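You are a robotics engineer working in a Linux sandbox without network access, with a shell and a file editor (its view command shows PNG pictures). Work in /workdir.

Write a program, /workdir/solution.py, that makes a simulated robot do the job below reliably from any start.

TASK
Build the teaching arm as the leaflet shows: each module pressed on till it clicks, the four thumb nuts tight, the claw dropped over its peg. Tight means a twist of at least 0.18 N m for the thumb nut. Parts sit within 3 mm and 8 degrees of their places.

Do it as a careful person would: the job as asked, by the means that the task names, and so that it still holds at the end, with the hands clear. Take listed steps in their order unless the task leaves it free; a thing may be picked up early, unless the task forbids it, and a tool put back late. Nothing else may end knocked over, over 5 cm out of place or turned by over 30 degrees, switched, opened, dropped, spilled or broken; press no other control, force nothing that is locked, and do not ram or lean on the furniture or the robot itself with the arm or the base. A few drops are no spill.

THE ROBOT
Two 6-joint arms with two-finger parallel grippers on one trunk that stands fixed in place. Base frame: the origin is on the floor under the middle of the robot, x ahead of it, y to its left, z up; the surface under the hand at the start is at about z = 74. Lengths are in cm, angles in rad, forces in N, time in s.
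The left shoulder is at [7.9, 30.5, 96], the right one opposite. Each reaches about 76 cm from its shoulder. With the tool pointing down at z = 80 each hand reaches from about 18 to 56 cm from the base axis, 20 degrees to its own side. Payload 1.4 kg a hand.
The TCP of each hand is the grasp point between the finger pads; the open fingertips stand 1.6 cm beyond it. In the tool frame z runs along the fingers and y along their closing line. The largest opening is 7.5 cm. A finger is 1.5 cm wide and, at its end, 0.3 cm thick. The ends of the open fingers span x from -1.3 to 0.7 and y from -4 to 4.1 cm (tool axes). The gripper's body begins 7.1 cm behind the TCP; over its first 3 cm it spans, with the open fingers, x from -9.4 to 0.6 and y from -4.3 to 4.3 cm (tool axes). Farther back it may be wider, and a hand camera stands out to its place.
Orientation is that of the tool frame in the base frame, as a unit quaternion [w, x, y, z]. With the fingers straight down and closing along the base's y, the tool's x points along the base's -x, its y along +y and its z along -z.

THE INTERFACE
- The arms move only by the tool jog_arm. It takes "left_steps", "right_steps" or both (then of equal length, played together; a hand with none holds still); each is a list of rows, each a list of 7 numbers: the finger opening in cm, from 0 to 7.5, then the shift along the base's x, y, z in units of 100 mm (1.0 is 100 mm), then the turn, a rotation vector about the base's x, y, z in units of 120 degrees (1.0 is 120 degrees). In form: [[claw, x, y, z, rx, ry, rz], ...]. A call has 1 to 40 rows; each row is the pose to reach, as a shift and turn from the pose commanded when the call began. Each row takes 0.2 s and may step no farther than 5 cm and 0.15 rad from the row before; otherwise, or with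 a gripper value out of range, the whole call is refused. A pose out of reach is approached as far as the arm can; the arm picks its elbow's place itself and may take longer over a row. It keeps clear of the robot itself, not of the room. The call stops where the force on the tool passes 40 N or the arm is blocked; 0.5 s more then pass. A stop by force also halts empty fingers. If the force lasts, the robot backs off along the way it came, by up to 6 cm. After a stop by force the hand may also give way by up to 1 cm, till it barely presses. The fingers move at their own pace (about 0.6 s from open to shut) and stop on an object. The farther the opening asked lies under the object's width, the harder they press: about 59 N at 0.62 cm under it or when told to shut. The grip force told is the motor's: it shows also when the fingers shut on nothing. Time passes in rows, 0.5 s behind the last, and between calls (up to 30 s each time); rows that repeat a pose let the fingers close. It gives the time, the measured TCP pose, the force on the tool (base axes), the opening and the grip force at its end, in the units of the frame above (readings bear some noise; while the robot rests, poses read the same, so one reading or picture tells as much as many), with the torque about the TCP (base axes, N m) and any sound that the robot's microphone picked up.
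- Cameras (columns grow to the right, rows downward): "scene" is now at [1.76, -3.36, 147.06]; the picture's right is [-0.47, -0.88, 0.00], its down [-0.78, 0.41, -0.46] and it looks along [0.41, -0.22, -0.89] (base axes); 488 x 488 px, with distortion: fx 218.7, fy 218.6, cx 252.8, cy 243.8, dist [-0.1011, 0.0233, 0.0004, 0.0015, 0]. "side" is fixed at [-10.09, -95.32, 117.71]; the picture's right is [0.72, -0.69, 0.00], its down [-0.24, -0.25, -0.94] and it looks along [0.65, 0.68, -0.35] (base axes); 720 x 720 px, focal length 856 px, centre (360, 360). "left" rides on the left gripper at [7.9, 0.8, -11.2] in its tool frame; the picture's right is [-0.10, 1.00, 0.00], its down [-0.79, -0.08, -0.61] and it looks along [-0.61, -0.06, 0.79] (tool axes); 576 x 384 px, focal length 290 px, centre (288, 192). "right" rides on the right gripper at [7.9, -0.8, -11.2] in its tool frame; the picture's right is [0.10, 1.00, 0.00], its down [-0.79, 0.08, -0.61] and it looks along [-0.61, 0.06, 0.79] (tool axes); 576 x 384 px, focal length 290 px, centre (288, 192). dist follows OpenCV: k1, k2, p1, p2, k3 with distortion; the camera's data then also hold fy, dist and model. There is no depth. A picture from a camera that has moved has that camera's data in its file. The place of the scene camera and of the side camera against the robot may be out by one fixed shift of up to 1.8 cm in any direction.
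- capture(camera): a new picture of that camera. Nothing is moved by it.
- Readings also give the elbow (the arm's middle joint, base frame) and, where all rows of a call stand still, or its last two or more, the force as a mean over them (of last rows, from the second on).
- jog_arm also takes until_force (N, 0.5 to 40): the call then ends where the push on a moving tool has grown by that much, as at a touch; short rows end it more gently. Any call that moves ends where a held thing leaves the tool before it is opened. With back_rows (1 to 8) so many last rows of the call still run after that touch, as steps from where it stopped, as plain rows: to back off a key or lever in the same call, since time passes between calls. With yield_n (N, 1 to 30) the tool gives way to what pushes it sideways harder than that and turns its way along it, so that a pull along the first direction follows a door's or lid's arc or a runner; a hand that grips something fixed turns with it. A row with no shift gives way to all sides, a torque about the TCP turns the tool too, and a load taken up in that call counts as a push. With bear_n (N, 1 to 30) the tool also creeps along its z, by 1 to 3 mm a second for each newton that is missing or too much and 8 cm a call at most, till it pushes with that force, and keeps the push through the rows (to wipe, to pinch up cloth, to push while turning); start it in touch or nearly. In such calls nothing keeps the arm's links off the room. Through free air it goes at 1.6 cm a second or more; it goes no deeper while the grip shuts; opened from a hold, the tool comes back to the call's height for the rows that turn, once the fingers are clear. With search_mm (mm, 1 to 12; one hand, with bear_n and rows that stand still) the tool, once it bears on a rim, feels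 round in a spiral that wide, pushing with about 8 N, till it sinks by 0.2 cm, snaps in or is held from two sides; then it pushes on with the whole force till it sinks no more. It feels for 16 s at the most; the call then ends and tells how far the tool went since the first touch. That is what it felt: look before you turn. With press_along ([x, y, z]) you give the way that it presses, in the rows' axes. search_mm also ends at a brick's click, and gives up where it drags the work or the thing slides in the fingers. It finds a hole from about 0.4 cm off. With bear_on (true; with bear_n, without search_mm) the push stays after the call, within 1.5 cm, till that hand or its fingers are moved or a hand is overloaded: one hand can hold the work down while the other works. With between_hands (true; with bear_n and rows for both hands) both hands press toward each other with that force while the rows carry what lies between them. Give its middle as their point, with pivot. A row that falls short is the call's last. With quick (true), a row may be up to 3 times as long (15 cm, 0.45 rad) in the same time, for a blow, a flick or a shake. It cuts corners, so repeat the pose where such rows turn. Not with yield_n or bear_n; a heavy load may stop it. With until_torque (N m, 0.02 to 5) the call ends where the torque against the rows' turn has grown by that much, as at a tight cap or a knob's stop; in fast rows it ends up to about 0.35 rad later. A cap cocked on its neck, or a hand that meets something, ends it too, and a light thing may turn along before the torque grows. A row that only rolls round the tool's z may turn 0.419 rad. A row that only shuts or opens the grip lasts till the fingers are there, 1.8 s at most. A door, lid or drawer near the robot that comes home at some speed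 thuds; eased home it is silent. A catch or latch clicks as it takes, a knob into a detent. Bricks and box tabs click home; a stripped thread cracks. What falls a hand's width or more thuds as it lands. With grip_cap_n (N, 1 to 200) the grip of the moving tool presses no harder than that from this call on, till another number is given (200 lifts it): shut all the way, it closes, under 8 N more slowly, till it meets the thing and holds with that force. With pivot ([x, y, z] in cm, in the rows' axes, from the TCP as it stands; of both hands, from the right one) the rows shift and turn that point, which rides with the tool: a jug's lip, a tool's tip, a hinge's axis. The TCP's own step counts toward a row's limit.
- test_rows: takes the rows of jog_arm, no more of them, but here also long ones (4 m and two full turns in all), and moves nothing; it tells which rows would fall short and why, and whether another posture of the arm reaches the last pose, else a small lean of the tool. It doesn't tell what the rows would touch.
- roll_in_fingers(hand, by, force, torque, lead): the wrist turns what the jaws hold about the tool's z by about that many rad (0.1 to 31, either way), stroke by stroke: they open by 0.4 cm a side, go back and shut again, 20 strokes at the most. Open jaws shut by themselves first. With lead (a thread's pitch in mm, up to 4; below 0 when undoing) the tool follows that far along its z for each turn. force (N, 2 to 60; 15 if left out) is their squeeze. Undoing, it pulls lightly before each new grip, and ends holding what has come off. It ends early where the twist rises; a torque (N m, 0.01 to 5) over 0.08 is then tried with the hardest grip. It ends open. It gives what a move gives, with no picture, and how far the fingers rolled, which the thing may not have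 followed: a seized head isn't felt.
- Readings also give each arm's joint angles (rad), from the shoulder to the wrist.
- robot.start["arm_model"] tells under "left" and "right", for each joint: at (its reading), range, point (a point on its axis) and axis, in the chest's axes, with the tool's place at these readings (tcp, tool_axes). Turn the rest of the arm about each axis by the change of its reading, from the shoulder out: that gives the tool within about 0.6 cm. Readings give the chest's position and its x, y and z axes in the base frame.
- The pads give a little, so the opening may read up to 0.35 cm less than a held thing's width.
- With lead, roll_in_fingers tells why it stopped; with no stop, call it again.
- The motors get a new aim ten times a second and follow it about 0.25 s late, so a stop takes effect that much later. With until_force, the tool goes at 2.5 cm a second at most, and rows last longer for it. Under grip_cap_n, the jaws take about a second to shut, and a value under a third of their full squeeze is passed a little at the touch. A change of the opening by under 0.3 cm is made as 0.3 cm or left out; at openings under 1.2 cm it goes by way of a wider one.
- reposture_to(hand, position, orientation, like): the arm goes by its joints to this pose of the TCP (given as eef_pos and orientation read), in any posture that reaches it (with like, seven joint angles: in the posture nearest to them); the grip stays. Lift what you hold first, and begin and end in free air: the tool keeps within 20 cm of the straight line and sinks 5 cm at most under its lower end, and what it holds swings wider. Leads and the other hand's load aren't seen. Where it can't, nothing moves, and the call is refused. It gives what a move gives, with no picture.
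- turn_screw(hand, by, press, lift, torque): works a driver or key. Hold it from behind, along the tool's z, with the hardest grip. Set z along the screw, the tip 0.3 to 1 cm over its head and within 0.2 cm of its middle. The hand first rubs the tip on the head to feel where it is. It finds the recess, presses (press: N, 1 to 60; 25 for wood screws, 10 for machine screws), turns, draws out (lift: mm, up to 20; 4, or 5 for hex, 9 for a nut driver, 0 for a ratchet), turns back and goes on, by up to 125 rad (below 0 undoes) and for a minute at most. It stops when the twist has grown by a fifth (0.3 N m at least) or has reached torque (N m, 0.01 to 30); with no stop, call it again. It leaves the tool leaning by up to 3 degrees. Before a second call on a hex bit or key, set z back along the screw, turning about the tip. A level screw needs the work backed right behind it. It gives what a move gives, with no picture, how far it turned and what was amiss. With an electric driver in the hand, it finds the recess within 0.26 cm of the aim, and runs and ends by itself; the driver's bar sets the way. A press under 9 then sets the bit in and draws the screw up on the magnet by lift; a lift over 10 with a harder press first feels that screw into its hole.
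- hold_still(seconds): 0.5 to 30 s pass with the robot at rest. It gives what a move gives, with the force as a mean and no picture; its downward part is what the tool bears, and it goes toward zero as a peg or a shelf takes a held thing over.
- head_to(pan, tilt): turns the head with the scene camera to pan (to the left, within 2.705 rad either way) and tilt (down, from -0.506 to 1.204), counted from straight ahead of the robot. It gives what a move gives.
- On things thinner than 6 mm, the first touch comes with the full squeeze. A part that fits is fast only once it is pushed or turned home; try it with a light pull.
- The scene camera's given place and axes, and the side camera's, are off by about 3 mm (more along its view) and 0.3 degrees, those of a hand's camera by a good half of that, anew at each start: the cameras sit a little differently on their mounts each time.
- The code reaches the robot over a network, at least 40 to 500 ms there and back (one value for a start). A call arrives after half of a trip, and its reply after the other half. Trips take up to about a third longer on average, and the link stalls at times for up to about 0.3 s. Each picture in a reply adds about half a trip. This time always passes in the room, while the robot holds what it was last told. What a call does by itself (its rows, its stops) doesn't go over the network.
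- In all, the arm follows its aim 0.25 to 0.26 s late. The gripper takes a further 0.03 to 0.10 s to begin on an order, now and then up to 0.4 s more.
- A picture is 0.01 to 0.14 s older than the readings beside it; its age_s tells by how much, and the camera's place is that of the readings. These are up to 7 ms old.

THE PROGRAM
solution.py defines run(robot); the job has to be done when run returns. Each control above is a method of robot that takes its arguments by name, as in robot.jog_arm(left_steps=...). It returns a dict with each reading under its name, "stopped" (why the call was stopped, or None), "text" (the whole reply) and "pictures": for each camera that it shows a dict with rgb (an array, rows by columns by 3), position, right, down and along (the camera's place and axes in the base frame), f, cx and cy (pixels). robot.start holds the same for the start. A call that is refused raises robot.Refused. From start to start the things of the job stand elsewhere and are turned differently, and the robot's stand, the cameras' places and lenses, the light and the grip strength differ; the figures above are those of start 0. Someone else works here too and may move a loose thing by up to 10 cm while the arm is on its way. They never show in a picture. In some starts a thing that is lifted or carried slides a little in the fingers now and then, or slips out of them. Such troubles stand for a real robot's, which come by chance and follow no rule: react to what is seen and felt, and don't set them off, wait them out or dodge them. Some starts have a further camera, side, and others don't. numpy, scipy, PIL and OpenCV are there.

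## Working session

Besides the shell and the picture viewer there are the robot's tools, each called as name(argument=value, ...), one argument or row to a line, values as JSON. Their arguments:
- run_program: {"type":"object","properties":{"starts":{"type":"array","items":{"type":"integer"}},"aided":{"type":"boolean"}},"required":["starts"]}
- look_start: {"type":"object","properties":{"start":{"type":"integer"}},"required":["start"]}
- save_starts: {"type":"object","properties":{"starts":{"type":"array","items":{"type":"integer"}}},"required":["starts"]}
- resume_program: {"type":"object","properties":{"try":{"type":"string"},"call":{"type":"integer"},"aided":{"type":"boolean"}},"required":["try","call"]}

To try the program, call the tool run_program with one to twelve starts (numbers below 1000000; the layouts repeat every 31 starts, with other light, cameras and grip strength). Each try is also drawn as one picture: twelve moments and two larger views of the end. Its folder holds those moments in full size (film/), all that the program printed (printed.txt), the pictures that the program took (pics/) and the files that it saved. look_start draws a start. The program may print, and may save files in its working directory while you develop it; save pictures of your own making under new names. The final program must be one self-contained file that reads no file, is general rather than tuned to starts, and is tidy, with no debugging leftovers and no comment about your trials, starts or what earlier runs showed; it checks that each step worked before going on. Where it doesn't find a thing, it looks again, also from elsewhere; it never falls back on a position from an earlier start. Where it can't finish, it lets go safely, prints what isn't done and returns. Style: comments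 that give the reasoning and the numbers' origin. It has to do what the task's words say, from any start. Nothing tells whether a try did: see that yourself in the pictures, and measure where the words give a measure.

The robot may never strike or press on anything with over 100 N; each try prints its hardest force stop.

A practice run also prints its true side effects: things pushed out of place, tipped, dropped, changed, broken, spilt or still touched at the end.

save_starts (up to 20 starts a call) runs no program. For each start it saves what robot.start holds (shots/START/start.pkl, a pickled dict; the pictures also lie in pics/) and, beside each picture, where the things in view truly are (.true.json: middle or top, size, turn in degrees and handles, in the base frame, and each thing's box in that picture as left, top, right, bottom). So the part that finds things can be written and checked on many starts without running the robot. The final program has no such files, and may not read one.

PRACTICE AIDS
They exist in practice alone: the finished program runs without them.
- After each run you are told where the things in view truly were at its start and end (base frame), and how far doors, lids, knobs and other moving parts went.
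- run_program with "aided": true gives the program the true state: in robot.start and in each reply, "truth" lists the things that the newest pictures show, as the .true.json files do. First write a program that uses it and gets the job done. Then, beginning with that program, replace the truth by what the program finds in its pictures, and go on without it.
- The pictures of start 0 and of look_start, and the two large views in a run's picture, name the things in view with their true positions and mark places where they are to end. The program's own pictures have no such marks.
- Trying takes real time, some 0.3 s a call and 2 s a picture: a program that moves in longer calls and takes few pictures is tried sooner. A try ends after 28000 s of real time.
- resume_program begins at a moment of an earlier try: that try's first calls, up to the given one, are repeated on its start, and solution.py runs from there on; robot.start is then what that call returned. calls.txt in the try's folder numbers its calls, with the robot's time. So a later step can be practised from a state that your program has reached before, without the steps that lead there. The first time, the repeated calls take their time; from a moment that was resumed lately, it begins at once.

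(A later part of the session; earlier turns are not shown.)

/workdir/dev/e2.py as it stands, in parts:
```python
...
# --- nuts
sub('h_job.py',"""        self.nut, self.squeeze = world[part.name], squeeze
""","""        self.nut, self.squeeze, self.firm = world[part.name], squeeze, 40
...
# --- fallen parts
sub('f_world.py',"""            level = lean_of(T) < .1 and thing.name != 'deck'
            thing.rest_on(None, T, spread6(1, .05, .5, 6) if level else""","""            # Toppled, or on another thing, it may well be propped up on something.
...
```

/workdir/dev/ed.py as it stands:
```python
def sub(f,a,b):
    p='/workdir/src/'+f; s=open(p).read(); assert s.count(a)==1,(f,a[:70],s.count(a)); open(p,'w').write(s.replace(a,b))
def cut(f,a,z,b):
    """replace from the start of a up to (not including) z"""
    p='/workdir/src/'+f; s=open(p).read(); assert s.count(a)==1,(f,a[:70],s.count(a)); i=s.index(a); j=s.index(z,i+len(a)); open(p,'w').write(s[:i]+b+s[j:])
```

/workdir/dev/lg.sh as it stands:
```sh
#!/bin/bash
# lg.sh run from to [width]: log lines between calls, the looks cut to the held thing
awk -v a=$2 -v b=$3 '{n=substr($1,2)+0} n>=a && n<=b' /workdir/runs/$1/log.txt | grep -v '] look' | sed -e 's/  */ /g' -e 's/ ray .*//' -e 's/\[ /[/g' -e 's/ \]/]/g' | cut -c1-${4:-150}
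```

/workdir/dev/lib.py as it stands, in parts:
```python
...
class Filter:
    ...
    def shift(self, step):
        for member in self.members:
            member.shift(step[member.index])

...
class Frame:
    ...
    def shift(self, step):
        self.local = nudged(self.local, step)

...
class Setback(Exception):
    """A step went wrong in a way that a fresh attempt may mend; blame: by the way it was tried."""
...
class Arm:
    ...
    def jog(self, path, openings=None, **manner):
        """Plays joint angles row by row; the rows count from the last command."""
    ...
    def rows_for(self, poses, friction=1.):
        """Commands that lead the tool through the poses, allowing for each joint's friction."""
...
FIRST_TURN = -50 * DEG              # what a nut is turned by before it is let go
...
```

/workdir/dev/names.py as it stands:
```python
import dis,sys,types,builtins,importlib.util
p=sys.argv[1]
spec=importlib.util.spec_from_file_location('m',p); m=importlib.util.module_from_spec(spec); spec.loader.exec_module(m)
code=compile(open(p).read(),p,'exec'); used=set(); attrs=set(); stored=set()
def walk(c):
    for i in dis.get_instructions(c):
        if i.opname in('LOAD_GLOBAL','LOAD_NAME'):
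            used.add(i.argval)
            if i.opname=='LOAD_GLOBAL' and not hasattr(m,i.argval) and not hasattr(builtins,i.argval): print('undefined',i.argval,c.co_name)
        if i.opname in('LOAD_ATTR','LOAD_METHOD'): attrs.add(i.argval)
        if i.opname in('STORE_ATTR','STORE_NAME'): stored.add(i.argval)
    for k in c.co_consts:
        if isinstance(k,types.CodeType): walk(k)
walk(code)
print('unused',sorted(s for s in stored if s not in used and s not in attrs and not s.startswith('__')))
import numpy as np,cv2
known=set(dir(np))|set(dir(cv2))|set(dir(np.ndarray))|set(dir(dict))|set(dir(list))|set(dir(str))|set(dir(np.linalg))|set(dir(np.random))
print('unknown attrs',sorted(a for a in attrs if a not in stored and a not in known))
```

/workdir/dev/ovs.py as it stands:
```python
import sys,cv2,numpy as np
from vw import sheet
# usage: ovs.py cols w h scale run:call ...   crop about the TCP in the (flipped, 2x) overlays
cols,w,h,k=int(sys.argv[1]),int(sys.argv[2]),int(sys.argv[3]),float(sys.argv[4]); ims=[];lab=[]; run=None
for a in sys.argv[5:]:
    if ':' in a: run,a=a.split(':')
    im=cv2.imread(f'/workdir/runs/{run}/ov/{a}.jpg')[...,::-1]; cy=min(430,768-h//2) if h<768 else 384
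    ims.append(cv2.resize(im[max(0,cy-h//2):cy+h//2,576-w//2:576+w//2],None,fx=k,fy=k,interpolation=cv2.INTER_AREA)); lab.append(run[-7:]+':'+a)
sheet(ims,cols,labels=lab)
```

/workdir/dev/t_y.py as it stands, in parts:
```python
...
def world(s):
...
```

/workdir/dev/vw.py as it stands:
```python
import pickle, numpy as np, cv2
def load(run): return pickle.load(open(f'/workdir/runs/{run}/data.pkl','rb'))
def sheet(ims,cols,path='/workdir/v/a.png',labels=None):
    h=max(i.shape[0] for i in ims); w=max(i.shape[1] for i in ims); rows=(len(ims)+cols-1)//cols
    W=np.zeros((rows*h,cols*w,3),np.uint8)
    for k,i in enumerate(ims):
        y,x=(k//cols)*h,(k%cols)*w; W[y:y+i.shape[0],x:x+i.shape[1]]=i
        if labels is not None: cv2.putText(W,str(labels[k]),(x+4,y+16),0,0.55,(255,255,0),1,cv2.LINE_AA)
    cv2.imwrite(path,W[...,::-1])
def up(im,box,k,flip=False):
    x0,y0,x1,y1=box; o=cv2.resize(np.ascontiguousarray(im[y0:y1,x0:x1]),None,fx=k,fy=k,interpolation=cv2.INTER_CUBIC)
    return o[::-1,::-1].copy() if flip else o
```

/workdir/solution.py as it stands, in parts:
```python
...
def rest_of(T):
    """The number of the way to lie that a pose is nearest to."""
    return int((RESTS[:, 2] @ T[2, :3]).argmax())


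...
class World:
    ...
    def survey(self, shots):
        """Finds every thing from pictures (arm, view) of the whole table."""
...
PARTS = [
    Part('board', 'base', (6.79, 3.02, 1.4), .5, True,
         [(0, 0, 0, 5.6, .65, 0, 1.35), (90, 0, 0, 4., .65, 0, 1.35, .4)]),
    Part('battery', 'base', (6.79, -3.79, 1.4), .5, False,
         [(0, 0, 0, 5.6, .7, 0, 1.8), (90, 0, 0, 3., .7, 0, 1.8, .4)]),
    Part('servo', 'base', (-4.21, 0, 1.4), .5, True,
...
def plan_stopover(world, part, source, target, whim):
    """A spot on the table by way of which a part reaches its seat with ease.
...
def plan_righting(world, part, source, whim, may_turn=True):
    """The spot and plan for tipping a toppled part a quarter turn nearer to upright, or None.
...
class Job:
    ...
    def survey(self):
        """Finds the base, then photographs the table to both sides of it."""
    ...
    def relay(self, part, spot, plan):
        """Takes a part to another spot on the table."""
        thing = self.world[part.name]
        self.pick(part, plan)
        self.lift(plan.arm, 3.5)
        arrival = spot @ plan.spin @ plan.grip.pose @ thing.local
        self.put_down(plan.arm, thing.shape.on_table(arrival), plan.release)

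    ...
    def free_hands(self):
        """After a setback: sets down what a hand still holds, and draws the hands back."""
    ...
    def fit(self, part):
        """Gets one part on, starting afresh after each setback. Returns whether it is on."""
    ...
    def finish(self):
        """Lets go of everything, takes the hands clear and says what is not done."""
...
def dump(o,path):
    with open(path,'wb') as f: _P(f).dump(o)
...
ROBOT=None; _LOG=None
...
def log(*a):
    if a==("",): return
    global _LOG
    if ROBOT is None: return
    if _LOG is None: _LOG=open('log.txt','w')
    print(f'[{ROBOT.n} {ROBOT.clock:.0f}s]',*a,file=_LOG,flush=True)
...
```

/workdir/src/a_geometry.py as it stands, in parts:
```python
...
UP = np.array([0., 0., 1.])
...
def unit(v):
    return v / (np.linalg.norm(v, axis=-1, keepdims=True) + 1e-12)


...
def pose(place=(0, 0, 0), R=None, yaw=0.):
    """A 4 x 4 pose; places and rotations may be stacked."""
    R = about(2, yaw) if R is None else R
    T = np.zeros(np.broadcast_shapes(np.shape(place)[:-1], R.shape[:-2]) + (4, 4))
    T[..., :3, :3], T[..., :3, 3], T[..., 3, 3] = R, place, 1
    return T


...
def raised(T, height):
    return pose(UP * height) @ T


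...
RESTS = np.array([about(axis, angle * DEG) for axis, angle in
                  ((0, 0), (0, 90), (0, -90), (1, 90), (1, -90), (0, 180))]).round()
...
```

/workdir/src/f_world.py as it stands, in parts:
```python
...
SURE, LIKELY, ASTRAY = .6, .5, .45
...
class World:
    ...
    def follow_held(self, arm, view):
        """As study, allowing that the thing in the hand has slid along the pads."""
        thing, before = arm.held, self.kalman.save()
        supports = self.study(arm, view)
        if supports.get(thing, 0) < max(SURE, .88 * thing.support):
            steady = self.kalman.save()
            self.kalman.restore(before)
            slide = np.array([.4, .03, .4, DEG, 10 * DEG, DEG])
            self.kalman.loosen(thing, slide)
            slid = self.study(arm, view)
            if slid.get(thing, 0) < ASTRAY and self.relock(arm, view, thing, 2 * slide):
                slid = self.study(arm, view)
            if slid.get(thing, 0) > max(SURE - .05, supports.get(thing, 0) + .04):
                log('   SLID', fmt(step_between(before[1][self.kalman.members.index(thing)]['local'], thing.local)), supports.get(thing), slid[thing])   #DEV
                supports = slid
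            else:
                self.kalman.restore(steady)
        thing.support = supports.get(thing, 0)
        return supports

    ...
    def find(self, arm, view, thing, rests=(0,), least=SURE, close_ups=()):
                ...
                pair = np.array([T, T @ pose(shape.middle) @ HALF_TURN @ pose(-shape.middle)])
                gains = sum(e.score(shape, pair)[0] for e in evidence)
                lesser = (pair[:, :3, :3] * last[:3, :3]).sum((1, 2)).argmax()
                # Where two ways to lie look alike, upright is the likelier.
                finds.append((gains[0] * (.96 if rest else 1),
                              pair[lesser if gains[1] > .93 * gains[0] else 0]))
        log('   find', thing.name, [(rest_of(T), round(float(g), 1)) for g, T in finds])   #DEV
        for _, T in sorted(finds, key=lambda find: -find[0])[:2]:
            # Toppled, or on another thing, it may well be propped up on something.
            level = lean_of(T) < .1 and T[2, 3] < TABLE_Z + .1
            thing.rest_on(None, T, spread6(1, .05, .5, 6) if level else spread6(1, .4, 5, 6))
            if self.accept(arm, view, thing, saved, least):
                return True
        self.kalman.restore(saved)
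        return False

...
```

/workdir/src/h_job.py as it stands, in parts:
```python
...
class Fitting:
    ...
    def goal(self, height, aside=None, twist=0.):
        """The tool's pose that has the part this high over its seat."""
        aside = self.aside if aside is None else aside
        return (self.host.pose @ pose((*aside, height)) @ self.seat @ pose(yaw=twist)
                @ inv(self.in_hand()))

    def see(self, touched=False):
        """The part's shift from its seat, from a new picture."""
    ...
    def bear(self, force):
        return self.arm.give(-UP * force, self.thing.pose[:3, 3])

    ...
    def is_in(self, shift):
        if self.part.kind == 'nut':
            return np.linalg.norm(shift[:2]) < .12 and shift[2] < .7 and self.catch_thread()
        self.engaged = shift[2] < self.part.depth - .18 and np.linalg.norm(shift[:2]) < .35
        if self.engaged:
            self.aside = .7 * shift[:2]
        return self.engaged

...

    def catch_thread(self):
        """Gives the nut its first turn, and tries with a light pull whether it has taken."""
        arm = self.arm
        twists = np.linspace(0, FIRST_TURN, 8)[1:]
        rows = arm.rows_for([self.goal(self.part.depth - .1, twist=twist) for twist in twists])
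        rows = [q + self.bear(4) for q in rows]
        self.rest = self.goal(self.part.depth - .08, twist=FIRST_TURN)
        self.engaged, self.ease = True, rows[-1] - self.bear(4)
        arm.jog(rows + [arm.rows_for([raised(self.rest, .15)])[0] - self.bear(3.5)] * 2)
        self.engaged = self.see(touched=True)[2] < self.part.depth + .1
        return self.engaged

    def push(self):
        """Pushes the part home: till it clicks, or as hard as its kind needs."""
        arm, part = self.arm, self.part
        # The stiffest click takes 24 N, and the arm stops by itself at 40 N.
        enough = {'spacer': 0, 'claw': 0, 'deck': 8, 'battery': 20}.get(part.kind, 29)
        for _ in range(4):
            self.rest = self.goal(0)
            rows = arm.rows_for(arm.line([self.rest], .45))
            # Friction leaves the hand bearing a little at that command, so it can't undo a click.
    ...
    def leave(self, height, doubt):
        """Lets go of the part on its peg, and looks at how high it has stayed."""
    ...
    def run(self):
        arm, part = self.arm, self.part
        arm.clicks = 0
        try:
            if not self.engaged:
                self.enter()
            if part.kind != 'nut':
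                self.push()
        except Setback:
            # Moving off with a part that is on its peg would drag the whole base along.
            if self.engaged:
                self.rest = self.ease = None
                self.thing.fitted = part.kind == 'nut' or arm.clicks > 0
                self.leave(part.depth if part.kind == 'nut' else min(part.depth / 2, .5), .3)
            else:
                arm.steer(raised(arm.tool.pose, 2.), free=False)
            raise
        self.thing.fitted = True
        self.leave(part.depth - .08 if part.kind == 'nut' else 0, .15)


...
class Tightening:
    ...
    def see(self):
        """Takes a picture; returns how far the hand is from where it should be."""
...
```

```bash
cd /workdir; awk '{n=substr($1,2)+0} n>=108 && n<=131' runs/033_start210/log.txt | sed -e 's/  */ /g' -e 's/ ray .*//' | cut -c1-220; cd dev; python ovs.py 4 500 500 .9 033_start210:117 119 121 123 125 127 129 130 2>&1 | tail -1; ls ../runs/033_start210/ov | sort -n | sed -n 45,62p | tr '\n' ' '
```

```text
[108 179s] look base:0.74 deck:0.75 board:0.77 battery:0.80 radio:0.71 disc:0.76 upper:0.70 shoulder:0.72 servo:0.75 spacer 1:0.51
[108 179s] look base:0.74 deck:0.74 board:0.77 battery:0.80 radio:0.71 disc:0.78 upper:0.70 shoulder:0.72 servo:0.75 spacer 1:0.52
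[108 179s] see push T (0.06 -0.02 0.01|-0.1 0.1 -0.1) F [-3.8 2.6 3.3] aim [0.05 0.03]
[110 183s] look base:0.77 deck:0.69 board:0.75 battery:0.78 radio:0.73 disc:0.76 upper:0.73 claw:0.80 shoulder:0.75 servo:0.75 spacer 1:0.61
[110 183s] released (0.02 -0.01 0.00|0.0 0.1 0.0) 0.61 clicks 0
[110 183s] ===== spacer 2 left 90 30 cost 0.3 3.8 2.8
[112 187s] look base:0.79 tray:0.85 deck:0.74 elbow:0.82 head:0.78 spacer 2:0.69 spacer 3:0.71 spacer 4:0.73 nut 1:0.83 nut 2:0.83 nut 3:0.82 nut 4:0.82
[112 187s] approach (2.34 -0.33 -4.11|0.3 -0.1 -0.5) moved (-0.00 -0.01 0.01|-0.0 -0.0 -0.0)
[114 190s] look base:0.78 tray:0.85 deck:0.75 elbow:0.82 spacer 2:0.70 spacer 3:0.68 spacer 4:0.75 nut 1:0.83 nut 2:0.84 nut 3:0.83 nut 4:0.82
[114 190s] approach (1.10 -0.05 -1.91|0.1 -0.0 0.1) moved (-0.01 -0.02 0.01|-0.0 -0.0 -0.1)
[115 192s] gripped 1.29 55.1 [-5.3 0.7 1.5] (-0.11 0.05 -0.06|0.1 -0.1 -0.0)
[117 194s] look tray:0.86 deck:0.74 elbow:0.79 head:0.82 spacer 2:0.71 spacer 3:0.72 spacer 4:0.75 nut 1:0.83 nut 2:0.84 nut 3:0.84
[117 194s] lifted (0.03 -0.01 -0.01|-0.0 -0.1 -0.0) 0.71 1.29
[119 200s] look base:0.77 board:0.74 battery:0.79 radio:0.77 disc:0.83 forearm:0.71 upper:0.66 claw:0.81 shoulder:0.77 servo:0.75 spacer 2:0.70
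[119 200s] see enter F (0.02 0.32 7.37|0.9 0.1 1.1) F [-6.9 5.7 0.8] aim [0. 0.]
[121 202s] look base:0.77 board:0.75 battery:0.81 radio:0.76 disc:0.83 forearm:0.71 upper:0.63 claw:0.77 shoulder:0.76 servo:0.79 spacer 2:0.72
[121 202s] see enter F (-0.00 -0.08 5.51|-0.3 0.3 -0.3) F [-6.9 4.1 -0.1] aim [0. 0.]
[123 205s] look base:0.78 board:0.78 battery:0.82 radio:0.76 disc:0.83 forearm:0.72 upper:0.72 claw:0.75 shoulder:0.75 servo:0.78 spacer 2:0.71
[123 205s] see enter T (0.03 -0.04 4.64|0.0 -0.0 0.1) F [-1.5 0.7 2. ] aim [0. 0.]
[124 208s] push 2 [ 0.1 -0.3 6.4] 0 (-0.10 0.02 -0.05|-0.1 0.3 0.1)
[125 208s] look base:0.77 board:0.77 battery:0.78 radio:0.71 disc:0.68 forearm:0.69 upper:0.59 shoulder:0.69 servo:0.73 spacer 1:0.67
[125 208s] look base:0.77 board:0.77 battery:0.78 radio:0.71 disc:0.68 forearm:0.69 upper:0.59 shoulder:0.69 servo:0.73 spacer 1:0.67
[125 208s] look base:0.79 board:0.77 battery:0.78 radio:0.71 disc:0.68 forearm:0.69 upper:0.60 shoulder:0.69 servo:0.73 spacer 1:0.67 spacer 2:0.63
[125 208s] guess spacer 2 0.63 [51.56 -4.32 76.64] 0 -136
[125 208s] look base:0.79 board:0.77 battery:0.79 radio:0.71 disc:0.68 forearm:0.69 upper:0.60 shoulder:0.69 servo:0.73 spacer 1:0.67 spacer 2:0.62
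[125 208s] SLID (-0.99 -0.00 -0.82|0.8 -17.9 0.2) None 0.6230040480697264
[125 208s] see push T (0.30 0.29 1.22|12.2 -13.0 -0.5) F [ 0.1 -0.3 6.4] aim [ 0.02 -0.02]
[127 213s] look base:0.80 board:0.73 battery:0.81 radio:0.72 disc:0.76 forearm:0.66 upper:0.59 shoulder:0.74 servo:0.76 spacer 1:0.64 spacer 2:0.55
[127 213s] released (-0.01 0.00 0.38|0.0 0.0 -0.0) 0.55 clicks 0
[127 213s] SETBACK spacer 2 the arm cannot reach that far | fit:2495 set_on:2471 run:2033 push:1998 wiggle:2010 rows_for:1045
[127 213s] ===== spacer 2 right 165 25 cost 0.3 3.8 2.8
[130 224s] look base:0.78 tray:0.75 deck:0.69 board:0.71 radio:0.75 disc:0.85 forearm:0.65 servo:0.76 elbow:0.72 head:0.68 spacer 1:0.67 spacer 2:0.45 nut 1:0.82
[130 224s] look base:0.78 tray:0.76 deck:0.69 board:0.71 radio:0.75 disc:0.86 forearm:0.65 servo:0.75 elbow:0.72 head:0.68 spacer 1:0.67 spacer 2:0.47 nut 1:0.82
[130 224s] guess spacer 2 0.47 [51.47 -3.97 75.61] 0 -135
[130 224s] find spacer 2 [(0, 7.9)]
[130 224s] look base:0.74 tray:0.76 deck:0.69 board:0.71 radio:0.75 disc:0.86 forearm:0.65 servo:0.76 elbow:0.72 head:0.68 spacer 1:0.67 nut 1:0.82
[130 224s] guess spacer 2 0.0 [71.87 47.16 74.02] 0 -60
[130 224s] SETBACK spacer 2 the spacer 2 is not where it was | fit:2495 set_on:2466 pick:2319 confirm:1176
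[130 224s] SEEK spacer 2 [51.32 -4.09 75.78]
TypeError: 'NoneType' object is not subscriptable
100.jpg 102.jpg 104.jpg 106.jpg 108.jpg 110.jpg 112.jpg 114.jpg 117.jpg 119.jpg 121.jpg 123.jpg 125.jpg 127.jpg 130.jpg 132.jpg 134.jpg 136.jpg 
```

```bash
cd /workdir/runs; cat 03[03]_*/log.txt | grep "see catch_thread" | sed 's/.*T (\([^|]*\)|.*/\1/' | awk '{print $3}' | sort -n | uniq -c | tr '\n' ';'; echo; grep -n "SETBACK" 033_start215/log.txt | cut -c1-200; grep -n "===== nut 2" 033_start215/log.txt
```

```text
      1 0.43;      1 0.50;      1 0.51;      1 0.52;      3 0.53;      2 0.54;      5 0.55;      9 0.56;      6 0.57;      6 0.58;     11 0.59;     15 0.60;     14 0.61;      5 0.62;      5 0.63;      3 0.64;      1 0.67;
33:[23 33s] SETBACK board it lies elsewhere than thought | fit:2495 set_on:2466 pick:2325
222:[192 284s] SETBACK deck stopped in row 4 (left hand): the held thing left the tool; the commanded pose is now the measured one | fit:2495 set_on:2469 lift:2345 steer:1064 jog:1018
234:[197 299s] SETBACK deck the deck is not where it was | fit:2495 set_on:2466 pick:2319 confirm:1176
445:[401 620s] SETBACK nut 2 it does not go onto its seat | fit:2495 set_on:2471 run:2031 enter:1934
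359:[315 510s] ===== nut 2 left 75 35 cost 0.6 4.9 3.9
449:[408 632s] ===== nut 2 right 135 35 cost 0.6 4.9 3.9
```

```bash
cd /workdir; bash dev/lg.sh 033_start215 315 425 140
```

```text
[315 510s] ===== nut 2 left 75 35 cost 0.6 4.9 3.9
[317 515s] approach (3.06 0.01 -3.54|0.2 -1.2 -1.3) moved (0.00 0.00 -0.00|-0.0 -0.0 0.0)
[319 517s] approach (1.13 -0.20 -2.17|-0.0 0.3 -0.6) moved (0.00 0.00 -0.00|-0.0 -0.1 0.0)
[320 520s] gripped 2.38 53.0 [-1.1 0.3 2.4] (-0.11 -0.12 0.08|0.4 0.3 0.3)
[322 522s] lifted (-0.04 -0.01 -0.01|-0.0 -0.1 -0.1) 0.84 2.38
[324 527s] see enter F (-0.38 -0.43 2.81|-0.4 -0.0 1.8) F [0.3 0. 1.] aim [0. 0.]
[326 529s] see enter F (-0.11 0.02 1.09|-0.0 0.4 0.3) F [0.7 -1.3 0.5] aim [0. 0.]
[328 531s] see enter T (-0.07 -0.10 0.68|0.2 -0.1 0.0) F [-6.4 5.4 6.1] aim [0. 0.]
[330 534s] see enter T (-0.07 -0.10 0.68|-0.0 0.3 -0.1) F [1.9 -3. 9.3] aim [0. 0.02]
[332 536s] see enter F (-0.05 -0.08 0.93|-0.1 0.1 0.0) F [2.4 -1.1 -0.1] aim [0. 0.02]
[334 538s] see enter T (-0.07 -0.11 0.69|0.1 -0.0 0.1) F [0. -0.7 6.4] aim [0. 0.02]
[336 541s] see enter T (-0.06 -0.11 0.69|0.3 -0.1 -0.0) F [3.1 -3.5 5.9] aim [0. 0.02]
[338 543s] see enter F (0.10 0.11 1.32|0.5 -0.3 -0.1) F [0.6 -0.3 -0.5] aim [0. 0.02]
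[340 546s] see enter T (-0.07 -0.12 0.70|0.2 -0.1 -0.1) F [3.8 -2.9 7.3] aim [0. 0.02]
[342 548s] see enter T (-0.07 -0.13 0.70|0.1 -0.0 0.0) F [4.4 -5. 4.7] aim [0. 0.02]
[344 550s] see enter F (0.05 -0.08 1.30|0.3 -0.1 -0.1) F [1.6 -1.4 0.1] aim [0. 0.02]
[346 553s] see enter T (-0.07 -0.14 0.71|0.1 -0.0 0.0) F [2.1 -2.6 6.7] aim [0. 0.02]
[348 555s] see enter T (-0.07 -0.15 0.72|-0.1 0.2 -0.0) F [4.9 -5.1 5.2] aim [0. 0.02]
[350 557s] see enter F (-0.10 -0.16 1.07|-0.1 0.2 -0.0) F [4.5 -4.3 -0.8] aim [0. 0.02]
[352 560s] see enter T (-0.04 -0.13 0.73|0.3 -0.3 -0.1) F [3.1 -3.4 4.6] aim [0. 0.02]
[354 563s] see enter T (-0.06 -0.14 0.73|0.4 -0.3 0.1) F [4.3 -4.5 4.] aim [0. 0.02]
[356 565s] see enter F (-0.12 -0.21 1.37|0.1 -0.0 0.1) F [-4. 2.9 -1.8] aim [0. 0.02]
[358 567s] see enter T (-0.08 -0.16 0.73|-0.1 0.2 0.0) F [-3. 1.8 4.6] aim [0. 0.02]
[360 570s] see enter T (-0.08 -0.17 0.72|-0.3 0.4 0.0) F [3.7 -4.2 5.9] aim [0. 0.02]
[362 572s] see enter F (-0.14 -0.23 1.07|-0.2 0.4 0.1) F [2. -3.1 -0.4] aim [0. 0.02]
[364 574s] see enter T (0.10 0.07 0.86|0.9 -0.3 0.1) F [1.7 -0.7 4.7] aim [0. 0.02]
[366 577s] see enter T (0.11 0.08 0.86|0.9 -0.6 -0.1) F [-7. 7.1 3.9] aim [0. 0.02]
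[368 579s] see enter F (0.30 0.31 1.77|1.0 -0.7 -0.0) F [-7. 7.4 -1.3] aim [0. 0.02]
[370 581s] see enter F (-0.10 -0.18 1.40|-0.1 0.3 0.0) F [-7.5 6.3 0.] aim [0. 0.02]
[372 584s] see enter T (-0.09 -0.18 0.73|0.1 0.1 0.0) F [2.3 -2.2 10.7] aim [0. 0.02]
[374 587s] see enter T (-0.09 -0.17 0.72|0.0 0.1 0.1) F [1.2 -1.4 11.9] aim [0. 0.02]
[376 589s] see enter F (-0.06 -0.15 0.74|-0.4 0.2 0.1) F [6.5 -5.2 3.2] aim [0. 0.02]
[378 590s] see enter F (0.03 0.02 1.23|0.1 0.1 -0.1) F [2.6 -1.6 -2.9] aim [0. 0.02]
[380 593s] see enter T (-0.09 -0.17 0.73|0.2 -0.1 -0.2) F [1.1 -2. 5.1] aim [0. 0.02]
[382 596s] see enter T (-0.08 -0.17 0.73|0.6 -0.4 0.1) F [5.8 -5.2 3.6] aim [0. 0.02]
[384 598s] see enter F (0.04 -0.07 1.50|0.7 -0.4 -0.1) F [2.8 -2.6 -0.1] aim [0. 0.02]
[386 600s] see enter T (-0.09 -0.18 0.74|-0.2 0.3 -0.0) F [3.5 -3.3 8.2] aim [0. 0.02]
[388 603s] see enter T (-0.09 -0.18 0.74|-0.4 0.6 0.0) F [3.8 -4.2 6.8] aim [0. 0.02]
[390 605s] see enter F (-0.07 -0.18 1.12|-0.3 0.5 -0.0) F [0. -0.4 -1.] aim [0. 0.02]
[392 608s] see enter T (-0.07 -0.15 0.74|0.2 0.2 -0.0) F [-2.4 0.9 5.1] aim [0. 0.02]
[394 610s] see enter T (-0.07 -0.15 0.74|0.1 0.3 -0.0) F [4.3 -4.5 6.7] aim [0. 0.02]
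[396 612s] see enter F (0.12 0.09 1.60|0.5 -0.0 0.0) F [-8.5 7.1 -0.9] aim [0. 0.02]
[398 615s] see enter T (-0.25 -0.33 0.83|0.1 0.3 0.1) F [1.3 -1.2 11.6] aim [0. 0.02]
[400 618s] see enter T (-0.09 -0.17 0.72|-0.2 -0.1 -0.0) F [3.7 -4.2 9.3] aim [0. 0.02]
[401 620s] SETBACK nut 2 it does not go onto its seat | fit:2495 set_on:2471 run:2031 enter:1934
[406 629s] down -0.1 [-8.4 1.2 18.8] 1.5
[408 632s] ===== nut 2 right 135 35 cost 0.6 4.9 3.9
[411 644s] approach (2.00 2.40 -3.32|1.1 -0.3 -0.2) moved (-0.01 0.01 0.01|0.0 -0.0 0.0)
[413 646s] approach (1.00 1.01 -1.82|0.2 0.0 -0.0) moved (-0.00 0.01 0.02|0.0 -0.0 0.0)
[414 648s] gripped 2.38 53.2 [-2.1 -2.8 2.] (-0.10 -0.01 -0.19|-0.6 0.1 0.3)
[416 650s] lifted (-0.09 -0.01 -0.06|0.0 -0.4 0.1) 0.82 2.38
[418 657s] see enter F (0.33 0.26 2.89|0.3 -0.5 -1.2) F [0.2 0.4 0.8] aim [0. 0.]
[420 658s] see enter F (-0.01 -0.02 1.47|-0.2 0.3 0.1) F [-0.5 0.2 1.8] aim [0. 0.]
[422 661s] see enter T (-0.03 -0.00 0.63|0.5 0.3 0.4) F [-2. -2.1 14.] aim [0. 0.]
[424 664s] see catch_thread T (-0.02 -0.03 0.63|0.4 -0.5 -48.3) F [-2.4 -2.6 -0.9] aim [0. 0.]
```

```bash
cd /workdir/runs; cat 03[0-3]_*/log.txt 029*/log.txt 028*/log.txt | grep "see " | sed 's/[()|]/ /g' | awk '{for(i=1;i<=NF;i++) if($i=="see"){k=i}; if($(k+1)=="catch_thread") printf "%.2f\n", $(k+5)-z; z=$(k+5)}' | sort -n | uniq -c | tr '\n' ';'; echo; cat 03[0-3]_*/log.txt | grep -c "see catch_thread"; grep -h "see enter T" 033_start215/log.txt | sed -n 14,18p | sed 's/.*ray//'
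```

```text
      2 -0.05;      5 -0.04;      9 -0.03;     26 -0.02;     33 -0.01;     32 0.00;     14 0.01;      8 0.02;      3 0.03;      3 0.04;      1 0.05;      1 0.41;
89
 [ 0.43  0.64 -0.64]
 [ 0.65  0.57 -0.5 ]
 [ 0.34  0.51 -0.79]
 [ 0.56  0.48 -0.68]
 [-0.34  0.88 -0.33]
```

```bash
cd /workdir; grep -n "RESTS" src/a_geometry.py; grep -n "def on_table" -B2 -A12 src/a_geometry.py; cat dev/ed.py; cat dev/mk.py; sed -n 1,26p dev/rec.py; sed -n 50,100p dev/rec.py
```

```text
86:RESTS = np.array([about(axis, angle * DEG) for axis, angle in
92:    return int((RESTS[:, 2] @ T[2, :3]).argmax())
149:        rest = RESTS[rest_of(T)]
145-        return reach.min(), reach.max()
146-
147:    def on_table(self, T):
148-        """The pose under T in which the shape lies flat on the table."""
149-        rest = RESTS[rest_of(T)]
150-        return pose((*T[:2, 3], TABLE_Z - self.extent(rest[2])[0]),
151-                    about(2, yaw_of(T[:3, :3] @ rest.T)) @ rest)
152-
153-    def distance(self, points):
154-        """Signed distance of the points from the surface."""
155-        local = (points - self.centre[:, None]) @ self.axes
156-        radial = np.linalg.norm(local[self.round, :, :2], axis=2)
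157-        local[self.round, :, 0] = radial
158-        local[self.round, :, 1] = 0
159-        beyond = np.abs(local) - self.half[:, None]
def sub(f,a,b):
    p='/workdir/src/'+f; s=open(p).read(); assert s.count(a)==1,(f,a[:70],s.count(a)); open(p,'w').write(s.replace(a,b))
def cut(f,a,z,b):
    """replace from the start of a up to (not including) z"""
    p='/workdir/src/'+f; s=open(p).read(); assert s.count(a)==1,(f,a[:70],s.count(a)); i=s.index(a); j=s.index(z,i+len(a)); open(p,'w').write(s[:i]+b+s[j:])
# builds solution.py for practice: library + recorder + a main file
import sys,glob
parts=[open(f).read() for f in sorted(glob.glob('/workdir/src/[a-z]_*.py'))]
lib=''.join(parts)+'\n'+open('/workdir/dev/rec.py').read()
open('/workdir/dev/lib.py','w').write(lib)
if len(sys.argv)>1:
    open('/workdir/solution.py','w').write(lib+'\n'+'\n'.join(open(f).read() for f in sys.argv[1:]))
import pickle, time, sys, traceback, io, os
class Recorder:
    """logs every call and reply (pictures by number)"""
    def __init__(s,robot,n=0):
        s.r=robot; s.start=robot.start; s.Refused=robot.Refused; s.n=n; s.f=open('calls.pkl','wb'); s.clock=robot.start.get('clock',0)
        pickle.dump(dict(robot.start),s.f); s.truth=robot.start.get('truth')
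    def __getattr__(s,name):
        if name.startswith('__'): raise AttributeError(name)
        fn=getattr(s.r,name)
        def call(**kw):
            t=time.time(); r=fn(**kw); s.n+=1; s.clock=r.get('clock',s.clock); s.truth=r.get('truth',s.truth)
            d=dict(r)
            if 'pictures' in d: d['pictures']={k:{a:(b if a!='rgb' else cv2.imencode('.png',b,[cv2.IMWRITE_PNG_COMPRESSION,1])[1]) for a,b in v.items()} for k,v in d['pictures'].items()}
            pickle.dump((s.n,name,kw,d,time.time()-t),s.f); s.f.flush(); return r
        return call
class _P(pickle.Pickler):
    def persistent_id(s,o):
        if isinstance(o,type) and globals().get(o.__name__) is o: return ('cls',o.__name__)
        if type(o).__name__ in('Recorder','Replay'): return ('robot',)
        if isinstance(o,Shape):
            for k,v in SHAPES.items():
                if v is o: return ('shape',k)
        if isinstance(o,Part): return ('part',o.name)
        if isinstance(o,(Edges,View,Evidence)): return ('none',)
def dump(o,path):
    with open(path,'wb') as f: _P(f).dump(o)
def guarded(fn):
    def run(robot):
        global ROBOT; ROBOT=Recorder(robot); t=time.time()
        try: fn(ROBOT)
        except BaseException as e:
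            log(traceback.format_exc()); print('EXC',repr(e)[:100])
        log('real',round(time.time()-t),'cpu',round(time.process_time()))
    return run
```

```bash
cd /workdir/dev; sed -n 84,93p ../src/a_geometry.py; python - <<'E'
from ed import *
sub('a_geometry.py','''    def distance(self, points):
        """Signed distance''','''    def overturned(self, T):
        """The pose T with top and bottom exchanged."""
        return T @ pose(self.middle, RESTS[5]) @ pose(-self.middle)

    def distance(self, points):
        """Signed distance''')
sub('f_world.py','''        if supports.get(thing, 0) < max(SURE, .88 * thing.support):
            steady''','''        # With too few of its edges in sight, a wrong place would do as well as the right one.
        if thing not in supports:
            return supports
        if supports[thing] < max(SURE, .88 * thing.support):
            steady''')
sub('f_world.py','''max(SURE - .05, supports.get(thing, 0) + .04)''','''max(SURE - .05, supports[thing] + .04)''')
sub('f_world.py','''        thing.support = supports.get(thing, 0)
        return supports''','''        thing.support = supports[thing]
        return supports''')
sub('f_world.py','''            # Toppled, or on another thing, it may well be propped up on something.
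''','''            # A nut's two faces look alike, so it is taken to have turned the lesser way too.
            if thing.kind == 'nut' and T[:3, 2] @ last[:3, 2] < 0:
                T = shape.overturned(T)
            # Toppled, or on another thing, it may well be propped up on something.
''')
cut('h_job.py','''        if self.part.kind == 'nut':
            return np.linalg.norm(shift[:2]) < .12''','''        self.engaged = shift[2] <''','''        if self.part.kind == 'nut':
            return self.meets_thread(shift) and self.catch_thread(shift)
''')
cut('h_job.py','''    def catch_thread(self):''','''    def push(self):''','''    def meets_thread(self, shift):
        """Whether the nut stands on the start of its thread."""
        miss = shift - UP * self.part.depth
        # Its faces look alike, but the thread takes from only one; else it slides down the stud.
        if miss[2] < -.25 and np.linalg.norm(miss[:2]) < .35:
            self.thing.local = self.thing.shape.overturned(self.thing.local)
            raise Setback('it is upside down', blame=False)
        # A picture tells least about distance, so only the miss across the line of sight counts.
        sight = unit((self.thing.pose - self.arm.camera.pose)[:3, 3]) @ self.host.pose[:3, :3]
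        return miss[2] < .2 and np.linalg.norm(np.cross(miss, sight)) < .12

    def catch_thread(self, shift):
        """Gives the nut its first turn, and tries with a light pull whether it has taken."""
        arm, aside, height = self.arm, .7 * shift[:2], shift[2]
        twists = np.linspace(0, FIRST_TURN, 8)[1:]
        rows = arm.rows_for([self.goal(height - .11, aside, twist) for twist in twists])
        rows = [q + self.bear(4) for q in rows]
        self.rest = self.goal(height - .09, aside, FIRST_TURN)
        self.engaged, self.ease = True, rows[-1] - self.bear(4)
        arm.jog(rows + [arm.rows_for([raised(self.rest, .15)])[0] - self.bear(3.5)] * 2)
        # The pull raises a loose nut by about 0.4 cm.
        self.engaged = self.see(touched=True)[2] < height + .15
        return self.engaged

''')
sub('h_job.py','''                self.thing.fitted = part.kind == 'nut' or arm.clicks > 0
                self.leave(part.depth if part.kind == 'nut' else min(part.depth / 2, .5), .3)
''','''                self.thing.fitted = part.kind in ('nut', 'spacer') or arm.clicks > 0
                self.leave({'nut': part.depth, 'spacer': 0}.get(part.kind, part.depth / 2), .3)
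''')
E
grep -n "thing.support" ../src/*.py
```

```text
# The six ways to lie on a table: upright, on one of four sides, upside down.
RESTS = np.array([about(axis, angle * DEG) for axis, angle in
                  ((0, 0), (0, 90), (0, -90), (1, 90), (1, -90), (0, 180))]).round()


def rest_of(T):
    """The number of the way to lie that a pose is nearest to."""
    return int((RESTS[:, 2] @ T[2, :3]).argmax())

../src/f_world.py:123:        if supports[thing] < max(SURE, .88 * thing.support):
../src/f_world.py:136:        thing.support = supports[thing]
../src/f_world.py:327:                thing.support = max(thing.support, support)
../src/h_job.py:73:        if self.thing.support < .3 and not self.engaged:
../src/h_job.py:530:        arm.held, self.grip, thing.support, thing.fitted = thing, grip, 0, False
../src/h_job.py:539:        log('  lifted', fmt(step_between(before, thing.local)), round(float(thing.support), 2), arm.gap)   #DEV
```

```bash
cd /workdir/dev; cat m_full.py; cat > m_flip.py <<'E'
@guarded
def run(robot):
    job=Job(robot); world=job.world; job.survey()
    for part in PARTS[:9]:
        if not job.fit(part): return
        job.done.append(part)
    Job.tighten=lambda self,part: log('##### threaded',part.name)
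    for part in PARTS[9:12]:
        thing=world[part.name]; job.failures=0
        dump(job, f'j{ROBOT.n}_{part.name[:3] + part.name[-1]}.pkl')
        try:
            _,spot,plan=plan_stopover(world,part,thing.pose,world['base'].pose@part.seat,job.whim)
            job.relay(part,spot,plan)
            thing.local=thing.shape.overturned(thing.local)
            for _ in range(2):
                r=plan_righting(world,part,thing.pose,job.whim); log('##### flipping',part.name,rest_of(thing.pose),r and rest_of(r[0]))
                job.relay(part,*r)
        except Exception as e:
            log('##### SETBACK',e,'|',' '.join(f'{f.name}:{f.lineno}' for f in traceback.extract_tb(e.__traceback__)))
            job.free_hands()
        log('##### fit',part.name,job.fit(part))
    job.done=PARTS; job.finish()
E
python mk.py m_flip.py; python names.py /workdir/solution.py
```

```text
@guarded
def run(robot):
    Job(robot).run()
unused ['blame', 'io', 'merit', 'persistent_id', 'persistent_load', 'spread', 'undump']
unknown attrs ['Pickler', 'Unpickler', '__traceback__', '_getframe', 'boss', 'cache', 'closing', 'co_name', 'equations', 'extract_tb', 'f_code', 'flush', 'format_exc', 'groupby', 'jog_arm', 'lineno', 'makedirs', 'namedtuple', 'process_time', 'product', 'release', 'spare', 'spin', 'top', 'x', 'y']
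```

run_program(
  starts=[3001,3002,3005,3008,3011],
)

```text
start 3001: the program ran to its end; ended at 952 s after 513 calls; force stops 0; side effects: none; picture: runs/034_start3001/film.png
truly, at the start (base frame, cm): arm base middle [53.1, -5.6, 77.2], turned -93.0 degrees; battery pack middle [38.4, -15.5, 74.9], turned -98.0 degrees; spacer middle [46.1, 35.3, 76.7], turned -81.0 degrees; spacer middle [46.9, 30.4, 76.7], turned -81.0 degrees; spacer middle [47.7, 25.5, 76.7], turned -81.0 degrees; spacer middle [48.5, 20.5, 76.7], turned -81.0 degrees; deck plate middle [60.2, 16.2, 75.7], turned -86.0 degrees; claw middle [71.7, -35.7, 75.1], turned -79.0 degrees; control board middle [35.1, -33.7, 75.2], turned -61.0 degrees; radio module middle [42.6, -37.9, 75.0], turned -125.0 degrees; base servo middle [42.7, 10.6, 76.6], turned -112.0 degrees; thumb nut middle [40.6, 34.4, 75.4], turned -81.0 degrees; thumb nut middle [41.4, 29.5, 75.4], turned -81.0 degrees; thumb nut middle [42.2, 24.6, 75.4], turned -81.0 degrees; thumb nut middle [43.0, 19.6, 75.4], turned -81.0 degrees; turret disc middle [49.0, -22.0, 75.1], turned -78.0 degrees
truly, at the end (base frame, cm): arm base middle [53.1, -5.5, 77.2], turned -93.0 degrees; battery pack middle [49.0, -12.2, 76.3], turned -93.0 degrees; spacer middle [49.4, -5.6, 77.3], turned -123.0 degrees; spacer middle [50.0, 3.3, 77.3], turned -108.0 degrees; spacer middle [56.7, -6.0, 77.3], turned -107.0 degrees; spacer middle [57.1, 3.0, 77.3], turned -108.0 degrees; deck plate middle [53.3, -1.3, 79.5], turned -93.0 degrees; claw middle [71.7, -35.7, 75.1], turned -79.0 degrees; control board middle [55.7, -12.5, 76.6], turned -93.0 degrees; radio module middle [55.7, -13.9, 78.1], turned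 -93.0 degrees; base servo middle [53.3, -1.4, 78.1], turned -93.0 degrees; thumb nut middle [41.9, 33.1, 75.4], turned -82.0 degrees; thumb nut middle [49.9, 3.3, 81.0], turned 165.0 degrees; thumb nut middle [56.7, -6.0, 81.0], turned -62.0 degrees; thumb nut middle [57.1, 3.0, 81.0], turned 128.0 degrees; turret disc middle [49.0, -22.0, 75.1], turned -78.0 degrees
nut 1: it is upside down
nut 3: it is upside down
The teaching arm is built.

start 3002: the program ran to its end; ended at 1342 s after 558 calls; force stops 2, the hardest at 48 N; side effects: none; picture: runs/034_start3002/film.png
truly, at the start (base frame, cm): arm base middle [52.0, -6.3, 77.2], turned -84.0 degrees; battery pack middle [39.9, -26.8, 74.9], turned -69.0 degrees; spacer middle [47.7, 34.3, 76.7], turned -94.0 degrees; spacer middle [47.3, 29.3, 76.7], turned -94.0 degrees; spacer middle [46.9, 24.3, 76.7], turned -94.0 degrees; spacer middle [46.5, 19.4, 76.7], turned -94.0 degrees; deck plate middle [58.2, 15.5, 75.7], turned -103.0 degrees; claw middle [72.5, -35.1, 75.1], turned -128.0 degrees; control board middle [46.0, -29.2, 75.2], turned -90.0 degrees; radio module middle [47.3, -39.8, 75.0], turned -91.0 degrees; base servo middle [48.3, 12.0, 76.6], turned -82.0 degrees; thumb nut middle [42.1, 34.7, 75.4], turned -94.0 degrees; thumb nut middle [41.7, 29.8, 75.4], turned -94.0 degrees; thumb nut middle [41.3, 24.8, 75.4], turned -94.0 degrees; thumb nut middle [40.9, 19.8, 75.4], turned -94.0 degrees; turret disc middle [53.0, -26.1, 75.1], turned -114.0 degrees
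truly, at the end (base frame, cm): arm base middle [52.0, -6.3, 77.2], turned -84.0 degrees; battery pack middle [48.9, -13.4, 76.3], turned -84.0 degrees; spacer middle [48.4, -6.9, 77.3], turned -129.0 degrees; spacer middle [47.5, 2.0, 77.3], turned -129.0 degrees; spacer middle [55.6, -6.2, 77.3], turned -129.0 degrees; spacer middle [54.7, 2.7, 77.3], turned -114.0 degrees; deck plate middle [51.5, -2.1, 79.5], turned -84.0 degrees; claw middle [72.5, -35.1, 75.1], turned -128.0 degrees; control board middle [55.6, -12.7, 76.6], turned -84.0 degrees; radio module middle [55.8, -14.1, 78.1], turned -85.0 degrees; base servo middle [51.5, -2.1, 78.1], turned -84.0 degrees; thumb nut middle [42.0, 34.6, 75.4], turned -93.0 degrees; thumb nut middle [37.5, 21.8, 75.2], turned 174.0 degrees; thumb nut middle [55.6, -6.2, 81.0], turned -138.0 degrees; thumb nut middle [54.7, 2.8, 81.0], turned 106.0 degrees; turret disc middle [53.0, -26.1, 75.1], turned -114.0 degrees
nut 1: it is upside down
nut 2: it is upside down
nut 3: it is upside down
nut 3: stopped in row 3 (left hand): the force on the tool passed its limit at 48 N (the readings are from after the stop); the commanded pose is now the measured one
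nut 3: stopped in row 3 (left hand): the force on the tool passed its limit at 40 N (the readings are from after the stop); the commanded pose is now the measured one
nut 3: the fingers met something 0.0 cm wide
nut 3: it lies toppled over
nut 3: it lies toppled over
The teaching arm is built.

start 3005: the program ran to its end; ended at 1149 s after 593 calls; force stops 0; side effects: none; picture: runs/034_start3005/film.png
truly, at the start (base frame, cm): arm base middle [48.6, -5.5, 77.2], turned -91.0 degrees; battery pack middle [41.2, -21.8, 74.9], turned -94.0 degrees; spacer middle [47.1, 37.6, 76.7], turned -78.0 degrees; spacer middle [48.1, 32.7, 76.7], turned -78.0 degrees; spacer middle [49.1, 27.8, 76.7], turned -78.0 degrees; spacer middle [50.2, 22.9, 76.7], turned -78.0 degrees; deck plate middle [63.3, 13.3, 75.7], turned -99.0 degrees; claw middle [63.1, -36.4, 75.1], turned -127.0 degrees; control board middle [33.6, -22.2, 75.2], turned -83.0 degrees; radio module middle [36.3, -30.4, 75.0], turned -126.0 degrees; base servo middle [50.8, 12.1, 76.6], turned -102.0 degrees; thumb nut middle [41.6, 36.4, 75.4], turned -78.0 degrees; thumb nut middle [42.6, 31.5, 75.4], turned -78.0 degrees; thumb nut middle [43.7, 26.6, 75.4], turned -78.0 degrees; thumb nut middle [44.7, 21.8, 75.4], turned -78.0 degrees; turret disc middle [48.0, -24.9, 75.1], turned -74.0 degrees
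truly, at the end (base frame, cm): arm base middle [48.6, -5.5, 77.2], turned -91.0 degrees; battery pack middle [44.7, -12.2, 76.3], turned -91.0 degrees; spacer middle [45.1, -5.7, 77.3], turned -136.0 degrees; spacer middle [45.3, 3.3, 77.3], turned -106.0 degrees; spacer middle [52.2, -5.9, 77.3], turned -120.0 degrees; spacer middle [52.4, 3.1, 77.3], turned -106.0 degrees; deck plate middle [48.7, -1.2, 79.5], turned -92.0 degrees; claw middle [63.1, -36.4, 75.1], turned -127.0 degrees; control board middle [51.5, -12.3, 76.6], turned -91.0 degrees; radio module middle [51.4, -13.7, 78.1], turned -91.0 degrees; base servo middle [48.7, -1.3, 78.1], turned -91.0 degrees; thumb nut middle [42.9, 36.3, 75.4], turned -74.0 degrees; thumb nut middle [45.2, 3.3, 81.0], turned 39.0 degrees; thumb nut middle [52.2, -5.9, 81.0], turned 110.0 degrees; thumb nut middle [52.4, 3.1, 81.0], turned -81.0 degrees; turret disc middle [48.0, -24.9, 75.1], turned -74.0 degrees
radio: it lies elsewhere than thought
nut 1: it lies elsewhere than thought
nut 1: it is upside down
nut 2: it is upside down
nut 3: it is upside down
The teaching arm is built.

start 3008: the program ran to its end; ended at 1077 s after 458 calls; force stops 0; side effects: none; picture: runs/034_start3008/film.png
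truly, at the start (base frame, cm): arm base middle [51.8, -12.6, 77.2], turned -80.0 degrees; battery pack middle [44.2, -31.9, 74.9], turned -84.0 degrees; spacer middle [51.6, 29.0, 76.7], turned -95.0 degrees; spacer middle [51.1, 24.1, 76.7], turned -95.0 degrees; spacer middle [50.6, 19.1, 76.7], turned -95.0 degrees; spacer middle [50.2, 14.1, 76.7], turned -95.0 degrees; deck plate middle [72.3, 11.4, 75.7], turned -119.0 degrees; claw middle [68.5, -45.8, 75.1], turned -79.0 degrees; control board middle [49.6, -32.8, 75.2], turned -87.0 degrees; radio module middle [41.3, -46.8, 75.0], turned -68.0 degrees; base servo middle [60.5, 8.6, 76.6], turned -76.0 degrees; thumb nut middle [46.0, 29.6, 75.4], turned -95.0 degrees; thumb nut middle [45.5, 24.6, 75.4], turned -95.0 degrees; thumb nut middle [45.1, 19.6, 75.4], turned -95.0 degrees; thumb nut middle [44.6, 14.6, 75.4], turned -95.0 degrees; turret disc middle [60.6, -29.0, 75.1], turned -90.0 degrees
truly, at the end (base frame, cm): arm base middle [51.8, -12.6, 77.2], turned -80.0 degrees; battery pack middle [49.3, -20.0, 76.3], turned -80.0 degrees; spacer middle [48.3, -13.6, 77.3], turned -140.0 degrees; spacer middle [46.8, -4.6, 77.3], turned -125.0 degrees; spacer middle [55.4, -12.3, 77.3], turned -125.0 degrees; spacer middle [53.9, -3.4, 77.3], turned -110.0 degrees; deck plate middle [51.1, -8.4, 79.5], turned -80.0 degrees; claw middle [68.5, -45.8, 75.1], turned -79.0 degrees; control board middle [55.9, -18.8, 76.6], turned -80.0 degrees; radio module middle [56.2, -20.2, 78.1], turned -80.0 degrees; base servo middle [51.1, -8.5, 78.1], turned 100.0 degrees; thumb nut middle [46.6, 29.0, 75.4], turned -96.0 degrees; thumb nut middle [46.7, -4.7, 81.0], turned -153.0 degrees; thumb nut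 middle [55.4, -12.3, 80.4], turned -57.0 degrees; thumb nut middle [53.8, -3.4, 81.0], turned -75.0 degrees; turret disc middle [60.6, -29.0, 75.1], turned -90.0 degrees
board: it lies elsewhere than thought
servo: stopped in row 4 (right hand): the held thing left the tool; the commanded pose is now the measured one
The teaching arm is built.

start 3011: the program ran to its end; ended at 1478 s after 612 calls; force stops 0; side effects: none; picture: runs/034_start3011/film.png
truly, at the start (base frame, cm): arm base middle [54.5, -4.2, 77.2], turned -87.0 degrees; battery pack middle [44.0, -23.5, 74.9], turned -69.0 degrees; spacer middle [43.6, 35.4, 76.7], turned -90.0 degrees; spacer middle [43.5, 30.4, 76.7], turned -90.0 degrees; spacer middle [43.5, 25.4, 76.7], turned -90.0 degrees; spacer middle [43.5, 20.4, 76.7], turned -90.0 degrees; deck plate middle [60.6, 16.5, 75.7], turned -85.0 degrees; claw middle [72.5, -33.8, 75.1], turned -72.0 degrees; control board middle [44.1, -31.9, 75.2], turned -72.0 degrees; radio module middle [41.3, -46.9, 75.0], turned -53.0 degrees; base servo middle [43.4, 10.8, 76.6], turned -95.0 degrees; thumb nut middle [38.0, 35.4, 75.4], turned -90.0 degrees; thumb nut middle [37.9, 30.4, 75.4], turned -90.0 degrees; thumb nut middle [37.9, 25.4, 75.4], turned -90.0 degrees; thumb nut middle [37.9, 20.4, 75.4], turned -90.0 degrees; turret disc middle [56.0, -20.6, 75.1], turned -70.0 degrees
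truly, at the end (base frame, cm): arm base middle [54.5, -4.2, 77.2], turned -87.0 degrees; battery pack middle [51.1, -11.2, 76.3], turned -87.0 degrees; spacer middle [51.0, -4.7, 77.3], turned -132.0 degrees; spacer middle [50.5, 4.3, 77.3], turned -101.0 degrees; spacer middle [58.2, -4.3, 77.3], turned -102.0 degrees; spacer middle [57.7, 4.7, 77.3], turned -102.0 degrees; deck plate middle [54.3, 0.1, 79.5], turned -87.0 degrees; claw middle [72.5, -33.8, 75.1], turned -72.0 degrees; control board middle [57.9, -10.8, 76.6], turned -87.0 degrees; radio module middle [58.0, -12.2, 78.1], turned -87.0 degrees; base servo middle [54.3, 0.0, 78.1], turned -87.0 degrees; thumb nut middle [36.7, 35.9, 75.4], turned -91.0 degrees; thumb nut middle [50.5, 4.3, 81.0], turned 103.0 degrees; thumb nut middle [58.1, -4.3, 81.0], turned -168.0 degrees; thumb nut middle [57.7, 4.7, 81.0], turned 74.0 degrees; turret disc middle [56.0, -20.6, 75.1], turned -70.0 degrees
nut 1: it is upside down
nut 1: it is upside down
nut 2: it is upside down
nut 3: it is upside down
The teaching arm is built.
```

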